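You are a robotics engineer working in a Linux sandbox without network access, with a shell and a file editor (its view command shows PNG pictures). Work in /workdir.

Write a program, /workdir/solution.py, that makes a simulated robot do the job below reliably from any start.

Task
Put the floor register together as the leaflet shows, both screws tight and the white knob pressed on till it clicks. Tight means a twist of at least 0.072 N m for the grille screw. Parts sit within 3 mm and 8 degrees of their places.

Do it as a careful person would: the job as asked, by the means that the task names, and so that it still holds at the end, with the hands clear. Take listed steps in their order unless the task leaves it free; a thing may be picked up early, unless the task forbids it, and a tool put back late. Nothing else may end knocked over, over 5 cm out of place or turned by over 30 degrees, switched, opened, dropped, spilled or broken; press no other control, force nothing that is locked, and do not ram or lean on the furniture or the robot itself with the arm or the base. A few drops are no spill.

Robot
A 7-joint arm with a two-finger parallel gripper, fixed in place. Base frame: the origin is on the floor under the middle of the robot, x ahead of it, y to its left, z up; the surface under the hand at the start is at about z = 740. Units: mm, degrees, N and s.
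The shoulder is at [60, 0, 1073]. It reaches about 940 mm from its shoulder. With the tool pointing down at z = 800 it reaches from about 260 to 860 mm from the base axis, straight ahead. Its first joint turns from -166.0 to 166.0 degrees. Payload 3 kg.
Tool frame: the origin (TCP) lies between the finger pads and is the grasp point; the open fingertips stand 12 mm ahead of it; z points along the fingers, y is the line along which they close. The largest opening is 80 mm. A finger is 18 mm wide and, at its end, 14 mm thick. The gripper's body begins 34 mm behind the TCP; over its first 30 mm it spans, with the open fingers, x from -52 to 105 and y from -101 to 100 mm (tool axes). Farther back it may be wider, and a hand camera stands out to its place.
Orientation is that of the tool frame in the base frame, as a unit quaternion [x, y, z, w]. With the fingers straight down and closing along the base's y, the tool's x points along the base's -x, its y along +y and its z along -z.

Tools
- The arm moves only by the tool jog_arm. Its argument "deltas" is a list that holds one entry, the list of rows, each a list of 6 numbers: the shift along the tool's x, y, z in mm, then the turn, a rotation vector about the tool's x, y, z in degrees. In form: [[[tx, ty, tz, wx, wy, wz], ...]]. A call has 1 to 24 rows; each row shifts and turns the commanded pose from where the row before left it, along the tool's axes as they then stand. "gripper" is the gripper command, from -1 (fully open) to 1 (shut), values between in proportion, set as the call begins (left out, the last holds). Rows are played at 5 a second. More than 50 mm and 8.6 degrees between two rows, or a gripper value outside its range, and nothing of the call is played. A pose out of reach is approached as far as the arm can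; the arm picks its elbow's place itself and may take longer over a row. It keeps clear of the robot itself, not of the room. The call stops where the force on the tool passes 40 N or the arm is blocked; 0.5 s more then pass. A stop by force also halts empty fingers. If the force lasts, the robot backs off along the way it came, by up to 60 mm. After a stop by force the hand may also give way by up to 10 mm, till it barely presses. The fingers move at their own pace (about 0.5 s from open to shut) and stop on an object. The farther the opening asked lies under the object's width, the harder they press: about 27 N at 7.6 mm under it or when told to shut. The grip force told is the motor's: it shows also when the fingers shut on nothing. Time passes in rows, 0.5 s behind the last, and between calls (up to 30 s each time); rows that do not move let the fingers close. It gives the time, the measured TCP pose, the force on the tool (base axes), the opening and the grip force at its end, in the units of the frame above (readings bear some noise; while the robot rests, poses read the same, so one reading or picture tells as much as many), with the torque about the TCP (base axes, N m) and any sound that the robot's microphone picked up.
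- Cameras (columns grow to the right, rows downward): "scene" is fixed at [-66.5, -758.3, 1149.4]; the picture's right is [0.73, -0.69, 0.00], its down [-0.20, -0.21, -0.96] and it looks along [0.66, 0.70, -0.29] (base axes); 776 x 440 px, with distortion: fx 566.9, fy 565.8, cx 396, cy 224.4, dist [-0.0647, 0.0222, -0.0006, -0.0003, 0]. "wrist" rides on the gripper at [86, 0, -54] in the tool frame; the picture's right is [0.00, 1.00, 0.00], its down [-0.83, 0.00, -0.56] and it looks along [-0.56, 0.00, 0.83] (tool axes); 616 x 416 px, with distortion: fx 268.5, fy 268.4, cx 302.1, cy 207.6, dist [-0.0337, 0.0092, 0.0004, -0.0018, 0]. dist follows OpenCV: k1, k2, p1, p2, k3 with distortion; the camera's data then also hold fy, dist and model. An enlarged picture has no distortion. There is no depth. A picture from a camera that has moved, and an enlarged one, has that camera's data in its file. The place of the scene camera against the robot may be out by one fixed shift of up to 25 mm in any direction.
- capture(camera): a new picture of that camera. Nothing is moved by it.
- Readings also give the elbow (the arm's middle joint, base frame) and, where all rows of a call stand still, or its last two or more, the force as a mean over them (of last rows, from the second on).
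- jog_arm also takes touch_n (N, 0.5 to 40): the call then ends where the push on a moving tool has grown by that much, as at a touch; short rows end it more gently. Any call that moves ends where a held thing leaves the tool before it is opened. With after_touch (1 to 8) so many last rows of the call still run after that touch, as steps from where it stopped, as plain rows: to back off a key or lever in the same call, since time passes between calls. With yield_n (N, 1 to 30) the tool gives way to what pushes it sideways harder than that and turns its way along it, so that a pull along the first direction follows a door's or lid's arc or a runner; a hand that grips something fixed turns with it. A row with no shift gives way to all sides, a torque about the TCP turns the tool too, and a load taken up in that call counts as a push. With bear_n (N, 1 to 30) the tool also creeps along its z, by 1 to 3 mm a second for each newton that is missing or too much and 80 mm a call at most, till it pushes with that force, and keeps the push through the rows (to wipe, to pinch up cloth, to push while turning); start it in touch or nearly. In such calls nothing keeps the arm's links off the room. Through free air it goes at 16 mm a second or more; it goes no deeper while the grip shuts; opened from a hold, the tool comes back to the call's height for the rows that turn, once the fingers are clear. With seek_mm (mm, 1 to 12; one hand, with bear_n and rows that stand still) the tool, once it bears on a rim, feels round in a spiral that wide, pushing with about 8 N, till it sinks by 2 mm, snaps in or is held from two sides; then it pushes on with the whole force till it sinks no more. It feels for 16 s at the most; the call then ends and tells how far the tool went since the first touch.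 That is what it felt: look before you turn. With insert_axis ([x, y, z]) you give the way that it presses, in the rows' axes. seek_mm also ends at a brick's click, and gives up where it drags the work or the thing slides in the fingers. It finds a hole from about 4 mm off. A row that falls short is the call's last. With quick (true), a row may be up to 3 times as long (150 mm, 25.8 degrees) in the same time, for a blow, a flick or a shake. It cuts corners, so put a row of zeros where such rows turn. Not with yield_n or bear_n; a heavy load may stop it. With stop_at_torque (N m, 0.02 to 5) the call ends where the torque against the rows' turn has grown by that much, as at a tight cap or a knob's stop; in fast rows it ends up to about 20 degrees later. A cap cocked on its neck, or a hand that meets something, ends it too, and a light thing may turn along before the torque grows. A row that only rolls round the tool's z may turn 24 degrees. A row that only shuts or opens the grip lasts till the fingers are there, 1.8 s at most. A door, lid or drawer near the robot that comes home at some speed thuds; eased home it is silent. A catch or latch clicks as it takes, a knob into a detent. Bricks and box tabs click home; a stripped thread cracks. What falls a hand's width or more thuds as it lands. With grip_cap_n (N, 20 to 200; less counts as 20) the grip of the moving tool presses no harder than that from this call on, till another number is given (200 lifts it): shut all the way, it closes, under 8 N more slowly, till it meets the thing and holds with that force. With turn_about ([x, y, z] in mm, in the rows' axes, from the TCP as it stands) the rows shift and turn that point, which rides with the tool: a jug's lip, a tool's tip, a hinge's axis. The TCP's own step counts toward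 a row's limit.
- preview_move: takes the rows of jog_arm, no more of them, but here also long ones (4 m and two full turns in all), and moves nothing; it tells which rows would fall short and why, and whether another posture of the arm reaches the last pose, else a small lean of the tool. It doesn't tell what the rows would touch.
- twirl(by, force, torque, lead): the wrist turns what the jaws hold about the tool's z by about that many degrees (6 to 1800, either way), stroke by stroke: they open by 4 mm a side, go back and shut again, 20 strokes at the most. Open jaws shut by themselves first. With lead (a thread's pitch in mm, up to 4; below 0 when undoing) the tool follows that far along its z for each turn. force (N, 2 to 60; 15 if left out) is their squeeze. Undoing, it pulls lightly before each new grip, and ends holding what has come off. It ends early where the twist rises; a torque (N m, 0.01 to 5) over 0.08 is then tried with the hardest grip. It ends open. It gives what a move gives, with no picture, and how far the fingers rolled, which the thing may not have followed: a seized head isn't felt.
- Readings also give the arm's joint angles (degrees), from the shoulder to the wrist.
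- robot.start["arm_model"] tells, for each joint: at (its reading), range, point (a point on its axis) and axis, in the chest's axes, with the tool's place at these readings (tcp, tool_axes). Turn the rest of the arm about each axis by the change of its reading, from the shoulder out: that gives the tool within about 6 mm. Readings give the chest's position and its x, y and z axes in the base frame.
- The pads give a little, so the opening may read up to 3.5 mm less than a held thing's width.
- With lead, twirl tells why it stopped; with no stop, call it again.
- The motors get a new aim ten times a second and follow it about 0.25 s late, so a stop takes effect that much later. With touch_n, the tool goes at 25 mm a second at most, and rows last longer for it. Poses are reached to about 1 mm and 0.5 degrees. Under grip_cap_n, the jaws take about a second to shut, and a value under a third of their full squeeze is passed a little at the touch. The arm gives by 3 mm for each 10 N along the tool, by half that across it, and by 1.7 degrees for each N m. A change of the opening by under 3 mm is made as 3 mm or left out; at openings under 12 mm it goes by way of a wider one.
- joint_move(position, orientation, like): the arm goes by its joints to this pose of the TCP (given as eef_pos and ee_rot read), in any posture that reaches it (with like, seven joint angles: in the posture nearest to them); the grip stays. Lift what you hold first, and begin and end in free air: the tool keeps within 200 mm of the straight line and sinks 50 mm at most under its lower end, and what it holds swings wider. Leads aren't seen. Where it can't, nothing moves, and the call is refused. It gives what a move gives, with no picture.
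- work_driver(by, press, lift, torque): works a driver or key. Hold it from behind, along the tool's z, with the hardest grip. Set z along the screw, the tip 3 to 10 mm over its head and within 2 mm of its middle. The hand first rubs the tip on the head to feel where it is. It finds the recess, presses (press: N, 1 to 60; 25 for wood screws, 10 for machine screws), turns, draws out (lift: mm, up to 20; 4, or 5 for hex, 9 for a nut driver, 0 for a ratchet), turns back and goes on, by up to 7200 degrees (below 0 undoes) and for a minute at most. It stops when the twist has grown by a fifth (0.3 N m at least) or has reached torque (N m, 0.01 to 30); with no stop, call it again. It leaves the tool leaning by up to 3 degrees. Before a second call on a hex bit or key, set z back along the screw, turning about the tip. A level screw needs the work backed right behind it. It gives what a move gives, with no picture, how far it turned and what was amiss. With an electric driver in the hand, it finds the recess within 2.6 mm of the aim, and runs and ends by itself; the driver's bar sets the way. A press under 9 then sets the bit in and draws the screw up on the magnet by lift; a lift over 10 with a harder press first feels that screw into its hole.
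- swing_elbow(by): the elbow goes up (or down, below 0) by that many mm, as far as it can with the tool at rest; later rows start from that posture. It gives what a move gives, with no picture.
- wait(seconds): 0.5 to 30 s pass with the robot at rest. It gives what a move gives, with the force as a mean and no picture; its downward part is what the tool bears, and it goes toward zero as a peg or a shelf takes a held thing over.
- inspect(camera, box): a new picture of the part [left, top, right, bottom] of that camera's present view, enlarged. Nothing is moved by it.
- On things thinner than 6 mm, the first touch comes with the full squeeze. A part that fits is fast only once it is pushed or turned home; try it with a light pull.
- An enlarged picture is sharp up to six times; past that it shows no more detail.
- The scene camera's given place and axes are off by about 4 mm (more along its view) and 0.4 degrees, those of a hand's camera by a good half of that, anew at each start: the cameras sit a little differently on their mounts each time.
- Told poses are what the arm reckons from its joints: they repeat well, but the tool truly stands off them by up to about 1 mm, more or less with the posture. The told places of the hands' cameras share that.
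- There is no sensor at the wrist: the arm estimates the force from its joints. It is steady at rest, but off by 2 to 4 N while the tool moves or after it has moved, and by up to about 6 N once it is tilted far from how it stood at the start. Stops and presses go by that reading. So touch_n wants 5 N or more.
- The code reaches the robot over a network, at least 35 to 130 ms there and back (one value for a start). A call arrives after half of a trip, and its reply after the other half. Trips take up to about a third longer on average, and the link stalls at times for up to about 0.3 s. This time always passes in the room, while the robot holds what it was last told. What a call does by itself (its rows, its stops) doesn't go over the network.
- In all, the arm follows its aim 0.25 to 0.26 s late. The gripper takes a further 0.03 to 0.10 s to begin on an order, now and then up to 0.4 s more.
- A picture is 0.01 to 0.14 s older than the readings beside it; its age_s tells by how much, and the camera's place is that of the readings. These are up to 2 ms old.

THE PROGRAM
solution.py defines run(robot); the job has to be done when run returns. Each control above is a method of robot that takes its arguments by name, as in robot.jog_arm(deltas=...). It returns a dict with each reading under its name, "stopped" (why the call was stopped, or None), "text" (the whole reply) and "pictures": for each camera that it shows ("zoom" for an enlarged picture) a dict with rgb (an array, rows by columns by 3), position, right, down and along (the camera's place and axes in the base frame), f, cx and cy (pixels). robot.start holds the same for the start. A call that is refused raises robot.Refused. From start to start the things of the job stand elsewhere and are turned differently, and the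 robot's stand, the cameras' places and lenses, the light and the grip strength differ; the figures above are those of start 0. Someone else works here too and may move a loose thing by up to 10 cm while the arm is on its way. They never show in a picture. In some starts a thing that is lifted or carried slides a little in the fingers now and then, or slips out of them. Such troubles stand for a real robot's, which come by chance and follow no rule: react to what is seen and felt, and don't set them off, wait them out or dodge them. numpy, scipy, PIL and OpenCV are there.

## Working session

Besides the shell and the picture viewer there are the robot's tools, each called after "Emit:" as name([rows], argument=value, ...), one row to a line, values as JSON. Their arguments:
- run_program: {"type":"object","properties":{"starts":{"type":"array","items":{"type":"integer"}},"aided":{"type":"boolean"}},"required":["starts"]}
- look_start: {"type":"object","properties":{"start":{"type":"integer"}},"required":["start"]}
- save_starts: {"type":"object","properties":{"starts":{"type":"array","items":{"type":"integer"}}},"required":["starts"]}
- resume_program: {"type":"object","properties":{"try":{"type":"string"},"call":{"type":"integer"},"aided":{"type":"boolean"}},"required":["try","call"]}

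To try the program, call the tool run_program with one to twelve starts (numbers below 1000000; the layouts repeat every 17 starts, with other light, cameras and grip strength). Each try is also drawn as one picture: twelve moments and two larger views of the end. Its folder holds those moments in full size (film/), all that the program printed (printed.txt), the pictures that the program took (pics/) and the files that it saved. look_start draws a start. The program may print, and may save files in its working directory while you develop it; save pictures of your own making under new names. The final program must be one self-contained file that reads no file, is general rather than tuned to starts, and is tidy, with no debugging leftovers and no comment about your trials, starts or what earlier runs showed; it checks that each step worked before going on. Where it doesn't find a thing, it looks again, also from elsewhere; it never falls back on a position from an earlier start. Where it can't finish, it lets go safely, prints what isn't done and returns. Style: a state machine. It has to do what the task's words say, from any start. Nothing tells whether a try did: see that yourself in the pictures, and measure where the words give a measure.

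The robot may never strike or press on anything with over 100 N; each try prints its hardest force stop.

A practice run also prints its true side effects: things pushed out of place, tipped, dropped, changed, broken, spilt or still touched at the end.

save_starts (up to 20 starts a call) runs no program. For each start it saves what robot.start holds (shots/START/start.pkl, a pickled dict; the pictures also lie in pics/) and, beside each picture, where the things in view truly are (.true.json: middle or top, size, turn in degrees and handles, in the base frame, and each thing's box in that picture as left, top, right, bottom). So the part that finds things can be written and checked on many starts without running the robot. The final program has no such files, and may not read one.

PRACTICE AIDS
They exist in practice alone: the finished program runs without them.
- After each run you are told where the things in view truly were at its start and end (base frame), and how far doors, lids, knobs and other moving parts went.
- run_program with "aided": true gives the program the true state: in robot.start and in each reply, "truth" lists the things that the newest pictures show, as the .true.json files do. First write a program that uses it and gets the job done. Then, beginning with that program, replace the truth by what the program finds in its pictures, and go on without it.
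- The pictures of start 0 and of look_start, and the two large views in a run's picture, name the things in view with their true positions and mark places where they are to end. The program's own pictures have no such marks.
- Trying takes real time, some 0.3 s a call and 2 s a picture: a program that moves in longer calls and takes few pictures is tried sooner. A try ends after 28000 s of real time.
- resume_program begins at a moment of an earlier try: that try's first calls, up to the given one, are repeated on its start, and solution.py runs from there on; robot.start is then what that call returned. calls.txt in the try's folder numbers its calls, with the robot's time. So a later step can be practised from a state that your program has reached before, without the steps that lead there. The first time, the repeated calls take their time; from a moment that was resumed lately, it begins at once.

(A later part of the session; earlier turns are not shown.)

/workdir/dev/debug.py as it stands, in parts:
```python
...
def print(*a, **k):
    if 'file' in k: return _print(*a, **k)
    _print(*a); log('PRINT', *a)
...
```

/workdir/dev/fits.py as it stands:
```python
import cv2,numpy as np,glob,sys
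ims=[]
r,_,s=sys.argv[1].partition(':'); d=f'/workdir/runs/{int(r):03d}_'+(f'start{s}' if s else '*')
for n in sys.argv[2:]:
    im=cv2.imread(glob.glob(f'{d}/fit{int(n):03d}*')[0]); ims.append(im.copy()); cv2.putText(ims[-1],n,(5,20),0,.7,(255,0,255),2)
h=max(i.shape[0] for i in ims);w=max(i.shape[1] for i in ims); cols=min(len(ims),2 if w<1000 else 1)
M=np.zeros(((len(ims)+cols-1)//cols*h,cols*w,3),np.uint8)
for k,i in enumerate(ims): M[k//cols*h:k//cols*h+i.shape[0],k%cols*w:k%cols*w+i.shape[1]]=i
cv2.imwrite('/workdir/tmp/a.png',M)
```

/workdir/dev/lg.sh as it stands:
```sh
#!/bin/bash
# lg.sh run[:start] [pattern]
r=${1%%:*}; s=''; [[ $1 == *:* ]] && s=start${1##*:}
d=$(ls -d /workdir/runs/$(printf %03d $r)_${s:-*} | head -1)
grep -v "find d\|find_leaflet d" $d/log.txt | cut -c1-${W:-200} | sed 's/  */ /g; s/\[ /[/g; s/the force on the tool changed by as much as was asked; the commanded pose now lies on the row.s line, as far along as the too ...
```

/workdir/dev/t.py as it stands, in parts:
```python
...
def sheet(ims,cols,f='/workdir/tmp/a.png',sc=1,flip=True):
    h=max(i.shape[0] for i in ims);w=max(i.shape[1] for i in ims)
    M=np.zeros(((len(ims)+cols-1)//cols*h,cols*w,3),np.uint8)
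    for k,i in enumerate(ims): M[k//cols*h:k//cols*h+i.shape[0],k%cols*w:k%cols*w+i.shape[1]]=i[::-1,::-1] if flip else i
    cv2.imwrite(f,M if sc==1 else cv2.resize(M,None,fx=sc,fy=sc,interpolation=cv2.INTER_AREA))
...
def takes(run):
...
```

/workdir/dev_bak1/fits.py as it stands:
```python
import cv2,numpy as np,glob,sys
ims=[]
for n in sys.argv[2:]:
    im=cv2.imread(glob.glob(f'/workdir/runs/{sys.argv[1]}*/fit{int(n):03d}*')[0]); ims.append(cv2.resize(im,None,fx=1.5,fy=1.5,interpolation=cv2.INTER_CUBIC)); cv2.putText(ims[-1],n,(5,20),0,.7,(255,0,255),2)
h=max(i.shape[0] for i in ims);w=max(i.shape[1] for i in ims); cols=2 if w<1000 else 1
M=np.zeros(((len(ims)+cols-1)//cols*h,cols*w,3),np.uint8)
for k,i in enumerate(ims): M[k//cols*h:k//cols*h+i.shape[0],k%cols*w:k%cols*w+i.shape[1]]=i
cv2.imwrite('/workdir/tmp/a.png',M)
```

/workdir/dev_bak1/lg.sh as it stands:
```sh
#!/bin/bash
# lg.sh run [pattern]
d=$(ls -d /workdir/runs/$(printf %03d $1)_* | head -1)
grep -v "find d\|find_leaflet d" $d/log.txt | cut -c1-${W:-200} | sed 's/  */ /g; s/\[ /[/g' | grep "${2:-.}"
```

```bash
cd /workdir && python3 dev/fits.py 44:137 75 76 79 80; for s in 136 138 139 140 142 143 145 147; do W=160 dev/lg.sh 44:$s | grep -A3 "STEP seat_grille" | grep "check_hold" | sed "s/^/$s /"; done
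```

```text
138 [258 439s] fit#69 ? check_hold[0.48, 0.41, 0.36, 0.47] d [-0.05 -0.45 -0. 0.15 -0.35 0.1 ] score 0.48 n 621 at [540.57 151.93 819.43] -89.6
139 [253 434s] fit#69 ? check_hold[0.46, 0.37, 0.31, 0.41] d [-0.11 -0.47 0.46 -0.19 0.33 -0.35] score 0.46 n 619 at [421.32 -350.55 818.34] 44.5
140 [264 462s] fit#70 ? check_hold[0.46, 0.48, 0.36, 0.46] d [-3.25 -0.07 2.86 -0.35 -0.2 -0.46] score 0.48 n 631 at [596.82 43.53 816.68] 89.6
142 [250 414s] fit#73 ? check_hold[0.48, 0.43, 0.32, 0.49] d [-0.97 0.18 1.15 -0.72 -0.32 -0.19] score 0.49 n 611 at [545.03 51.95 820.58] 89.8
143 [259 452s] fit#68 ? check_hold[0.41, 0.36, 0.28, 0.44] d [0.1 -0.45 -0.21 0.86 0.18 -0.06] score 0.44 n 599 at [491.52 420.4 817.87] 135.2
145 [268 474s] fit#77 ? check_hold[0.45, 0.42, 0.28, 0.47] d [-0.63 0.04 0.83 -0.5 0.05 -0.14] score 0.47 n 616 at [544.22 2.34 819.36] 90.0
147 [371 636s] fit#94 ? check_hold[0.48, 0.41, 0.34, 0.48] d [-0.93 -0.03 0.6 -0.53 -0.17 -0.04] score 0.48 n 619 at [490.22 -280.71 818.37] 45.3
```

View /workdir/tmp/a.png

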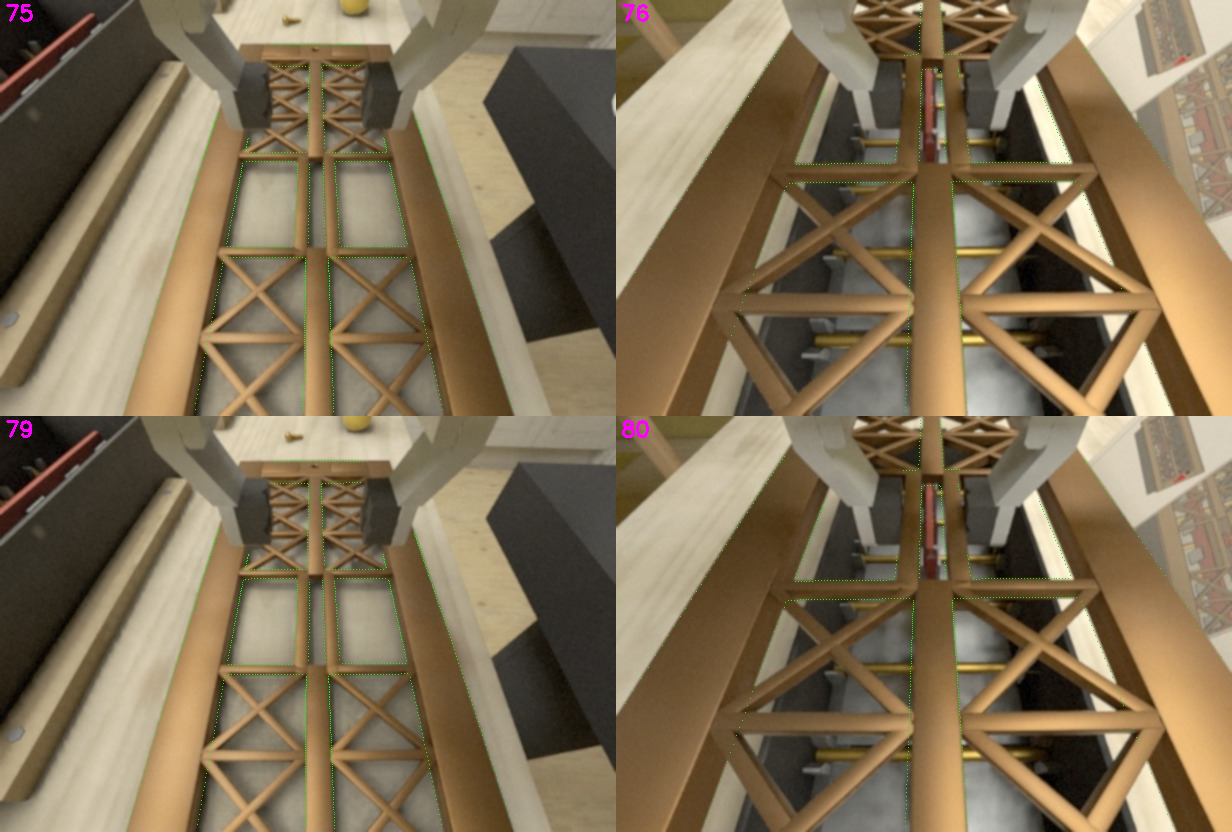

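```bash
cd /workdir && for s in 136 137 139 143 145 158; do W=420 dev/lg.sh 44:$s SURVEY | head -1 | sed "s/'//g"; done; ls runs/044_start138/ | grep -v "fit\|state"; ls runs/044_start138/film; python3 - <<'E'
import cv2,glob
print(cv2.imread('/workdir/start0/pics/000_scene.png').shape)
E
```

```text
[19 25s] SURVEY [(leaflet, 17, 175, 1), (grille, 36, -164, 8), (tie bar, 380, 130, 12), (driver, 267, -201, 7), (louver, -466, 57, 87), (louver, -320, -2, 145), (louver, -302, -125, 78), (louver, -445, -99, -7), (louver, -264, 93, -92), (louver, -381, -213, 95), (louver, -193, -154, -10), (knob, 389, -7, 0), (block, 291, -58, 0)]
[19 26s] SURVEY [(leaflet, 2, 153, -1), (grille, -23, -189, 2), (tie bar, 380, 21, 179), (driver, 264, -221, 4), (louver, -274, -20, -91), (louver, -382, -141, 1), (louver, -244, -143, -3), (louver, -311, -138, -1), (louver, -265, 95, -83), (louver, -485, -155, 75), (louver, -487, 18, 35), (knob, 336, 179, 0), (block, 290, -53, 0)]
[19 26s] SURVEY [(leaflet, -11, 176, 0), (grille, 40, -171, 8), (tie bar, 356, 165, 9), (driver, 317, -192, 20), (louver, -372, -113, 112), (louver, -290, 121, 93), (louver, -262, -8, 155), (louver, -363, 0, -159), (louver, -264, -150, -16), (louver, -453, -235, -78), (louver, -500, -56, -130), (knob, 207, -37, 0), (block, 291, -54, 0)]
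[19 28s] SURVEY [(leaflet, 8, 165, 3), (grille, 34, -162, 175), (tie bar, 327, 50, 1), (driver, 299, -109, -4), (louver, -453, -111, 115), (louver, -312, -154, 4), (louver, -470, 34, 47), (louver, -229, -53, -156), (louver, -185, 97, -84), (louver, -265, -249, 92), (louver, -361, 147, -170), (knob, 339, 121, 0), (block, 290, -56, 0)]
[19 28s] SURVEY [(leaflet, -88, 167, -1), (grille, -2, -165, -1), (tie bar, 344, 131, 14), (driver, 268, -192, 1), (louver, -223, 17, 7), (louver, -439, 46, -109), (louver, -347, -5, 0), (louver, -240, -125, -11), (louver, -364, -135, -6), (louver, -488, -134, -177), (louver, -391, -232, -97), (knob, 450, 20, -1), (block, 291, -54, 0)]
[19 25s] SURVEY [(leaflet, 50, 139, 5), (grille, 3, -189, 0), (tie bar, 337, 36, 177), (driver, 296, -205, 1), (louver, -278, -60, 16), (louver, -362, -33, -1), (louver, -274, -191, -119), (louver, -499, -192, -75), (louver, -378, -213, 9), (louver, -287, 146, 139), (louver, -463, -79, 20), (knob, 476, -22, -1), (block, 290, -55, -2)]
calls.txt
film
film.png
log.txt
pics
printed.txt
solution.py
takes.pkl
00_0s.png
01_48s.png
02_83s.png
03_120s.png
04_169s.png
05_238s.png
06_299s.png
07_413s.png
08_669s.png
09_849s.png
10_1029s.png
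11_1168s.png
(440, 776, 3)
```

```bash
cd /workdir && cat > tmp/k2.py <<'E'
exec(open('/workdir/dev/t.py').read())
T=takes('/workdir/runs/044_start138')
ims=[cv2.resize(p.rgb[:,:,::-1],None,fx=1.3,fy=1.3) for p in (T[0],T[4],T[-1])]
fs=sorted(glob.glob('/workdir/runs/044_start138/film/*'))
print(fs[-3:])
ims.append(cv2.resize(cv2.imread(fs[0]),(800,540))[::-1,::-1])
sheet(ims,2)
E
python3 tmp/k2.py
```

```text
['/workdir/runs/044_start138/film/09_849s.png', '/workdir/runs/044_start138/film/10_1029s.png', '/workdir/runs/044_start138/film/11_1168s.png']
```

View /workdir/tmp/a.png

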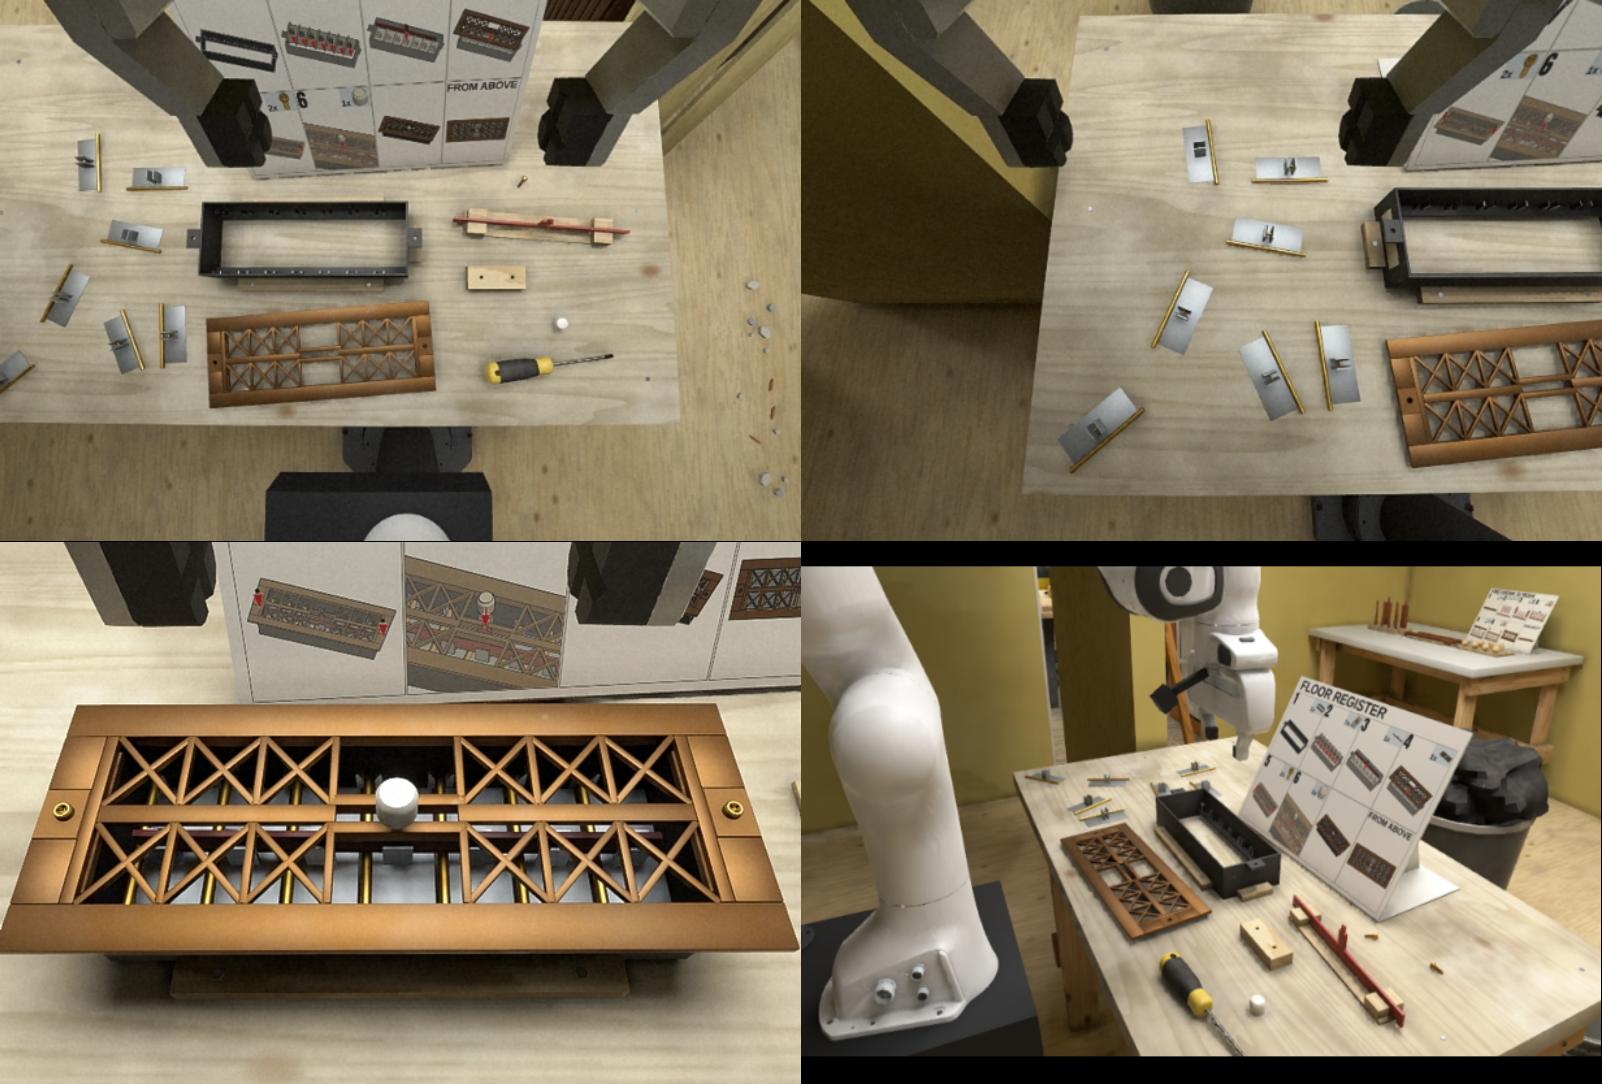

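```bash
cd /workdir && grep -l "twirl.*torque" runs/*/solution.py | tr '\n' ' '; echo; for d in $(grep -l "twirl.*torque" runs/*/solution.py | xargs -n1 dirname | head -12); do echo "== $d"; grep -h "twirl" $d/calls.txt | tail -3 | cut -c1-260; done
```

```text
runs/011_start0/solution.py runs/012_start0/solution.py 
== runs/011_start0
258 501.3 s twirl
260 531.6 s twirl
262 572.9 s twirl
== runs/012_start0
264 507.4 s twirl
266 528.6 s twirl
268 551.0 s twirl
```

```bash
cd /workdir && for r in 011 012; do grep -n "twirl" runs/${r}_start0/solution.py | cut -c1-220; cut -c1-420 runs/${r}_start0/printed.txt | tail -24; done
```

```text
83:        r=robot.twirl(by=by,force=15,torque=tq,lead=0.8); a.sync(r,'twirl'); print(r['joint angles'][6],r['ee_rot'])
at [-0.2 -0.2 -0.5]
twirl time_s: 387.5 | eef_pos: [595.2, 212.8, 817.6] | ft_force: [1.0, 0.5, 0.9] | mean force: [0.92, 0.53, 0.96] | torque: [-0.32, 0.04, -0.1] | grip_width: 15.6 | finger_force: 0.1 | fingers rolled: 720.0 | strokes: 11
23.8 [0.007, 1.0, -0.002, -0.003]
[{'name': 'grille screw', 'centre': [595.0, 213.0, 798.0], 'size': [9.0, 9.0, 20.0], 'yaw': -154.0, 'tilt': 0, 'foot_top_z': [788.0, 808.0]}]
twirl time_s: 439.4 | eef_pos: [595.3, 212.7, 816.7] | ft_force: [0.5, 1.4, 0.0] | mean force: [0.39, 1.47, 0.05] | torque: [-0.28, 0.03, -0.21] | grip_width: 14.8 | finger_force: 0.1 | fingers rolled: 720.0 | strokes: 6
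23.3 [0.011, 1.0, 0.0, -0.004]
[{'name': 'grille screw', 'centre': [595.0, 213.0, 797.0], 'size': [9.0, 9.0, 20.0], 'yaw': -155.0, 'tilt': 0, 'foot_top_z': [787.0, 807.0]}]
twirl time_s: 501.3 | eef_pos: [595.3, 212.6, 815.6] | ft_force: [0.5, 1.3, -0.1] | mean force: [0.48, 1.26, -0.19] | torque: [-0.28, 0.07, -0.19] | grip_width: 14.8 | finger_force: 0.1 | fingers rolled: 734.0 | strokes: 7
1.2 [-0.207, 0.978, -0.003, -0.008]
[{'name': 'grille screw', 'centre': [595.0, 213.0, 795.0], 'size': [9.0, 9.0, 20.0], 'yaw': -126.0, 'tilt': 0, 'foot_top_z': [785.0, 805.0]}]
twirl time_s: 531.6 | eef_pos: [595.3, 212.3, 815.6] | ft_force: [1.1, 1.4, 0.4] | mean force: [1.03, 1.3, 0.33] | torque: [-0.29, 0.18, -0.01] | grip_width: 14.8 | finger_force: 0.0 | fingers rolled: 360.0 | strokes: 4
-2.4 [-0.203, 0.979, -0.002, -0.011]
[{'name': 'grille screw', 'centre': [595.0, 213.0, 795.0], 'size': [9.0, 9.0, 20.0], 'yaw': -128.0, 'tilt': 0, 'foot_top_z': [785.0, 805.0]}]
twirl time_s: 572.9 | eef_pos: [596.6, 213.1, 815.7] | ft_force: [1.1, 0.9, 0.4] | mean force: [1.24, 1.02, 0.27] | torque: [-0.38, 0.14, -0.15] | grip_width: 14.6 | finger_force: 0.2 | fingers rolled: 360.0 | strokes: 5
5.1 [-0.124, 0.992, -0.002, -0.012]
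[{'name': 'grille screw', 'centre': [596.0, 213.0, 795.0], 'size': [9.0, 9.0, 20.0], 'yaw': -128.0, 'tilt': 0, 'foot_top_z': [785.0, 805.0]}]
knob [-1.2  0.   0.6]
grip time_s: 581.3 | eef_pos: [586.8, -339.0, 758.6] | ft_force: [1.8, 2.4, -0.9] | mean force: [1.79, 2.34, -0.91] | torque: [-0.4, 0.08, -0.06] | grip_width: 19.0 | finger_force: 26.7
over [-0.2 -0.3 -0.1]
touch time_s: 590.7 | eef_pos: [596.1, 49.7, 822.6] | ft_force: [1.7, 0.9, -0.2] | torque: [-0.26, 0.13, -0.1] | grip_width: 19.0 | finger_force: 27.4 | stopped in row 17: the force on the tool changed by as much as was asked; the commanded pose now lies on the row's line, as far along as the tool got
press time_s: 594.4 | eef_pos: [598.7, 49.7, 819.8] | ft_force: [-1.6, 0.2, 24.9] | torque: [-0.34, 0.13, -0.1] | grip_width: 19.0 | finger_force: 26.8 | heard: snap
[{'name': 'slide knob', 'centre': [599.0, 50.0, 812.0], 'size': [20.0, 20.0, 18.0], 'yaw': 116.0, 'tilt': 3, 'foot_top_z': [802.0, 822.0]}]
open time_s: 596.4 | eef_pos: [598.7, 49.7, 819.8] | ft_force: [1.2, 1.0, 1.2] | mean force: [1.17, 1.07, 1.41] | torque: [-0.21, 0.07, -0.05] | grip_width: 39.8 | finger_force: 0.0
[{'name': 'slide knob', 'centre': [596.0, 50.0, 812.0], 'size': [20.0, 20.0, 18.0], 'yaw': 116.0, 'tilt': 0, 'foot_top_z': [803.0, 821.0]}]
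85:        r=robot.twirl(by=by,force=f,torque=tq,lead=0.8); a.sync(r); print(tq,r['stopped'],r['eef_pos'],r['torque'],r['text'].split('\n')[-3:] if i else r['text']); st(r)
0.03 the force on the tool passed its limit at 40 N (the readings are from after the stop); the commanded pose is now the measured one [594.4, 212.4, 813.3] [-0.45, 0.11, -0.11] time_s: 463.8
eef_pos: [594.4, 212.4, 813.3]
ee_rot: [0.736, 0.677, -0.001, -0.001]
ft_force: [-0.9, 1.6, 1.3]
torque: [-0.45, 0.11, -0.11]
grip_width: 8.1
finger_force: 18.0
joint angles: [39.1, 29.9, -16.7, 120.8, 16.1, 31.6, 105.5]
elbow: [250.0, 123.9, 1308.1]
chest position: [0.0, 0.0, 1073.0]
chest axes: [[1.0, 0.0, 0.0001], [0.0, 1.0, 0.0], [-0.0001, 0.0, 1.0]]
stops so far: 1, the hardest at 40 N
stopped: the force on the tool passed its limit at 40 N (the readings are from after the stop); the commanded pose is now the measured one
fingers rolled: 87.0
strokes: 4
    [([594.0, 213.0, 796.0], 109.0)]
0.05 None [594.2, 211.5, 813.9] [-0.21, 0.25, -0.03] ['stops so far: 1, the hardest at 40 N', 'fingers rolled: 180.0', 'strokes: 3']
    [([594.0, 213.0, 796.0], -72.0)]
0.072 None [594.6, 212.6, 813.5] [-0.19, 0.15, -0.21] ['stops so far: 1, the hardest at 40 N', 'fingers rolled: 180.0', 'strokes: 3']
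    [([595.0, 213.0, 795.0], 107.0)]
0.1 None [594.8, 211.8, 813.5] [-0.29, 0.03, -0.19] ['stops so far: 1, the hardest at 40 N', 'fingers rolled: 180.0', 'strokes: 3']
    [([595.0, 213.0, 795.0], -74.0)]
0.15 None [594.3, 212.1, 815.1] [-0.3, 0.03, -0.07] ['stops so far: 1, the hardest at 40 N', 'fingers rolled: 180.0', 'strokes: 3']
    [([594.0, 213.0, 795.0], -130.0)]
```

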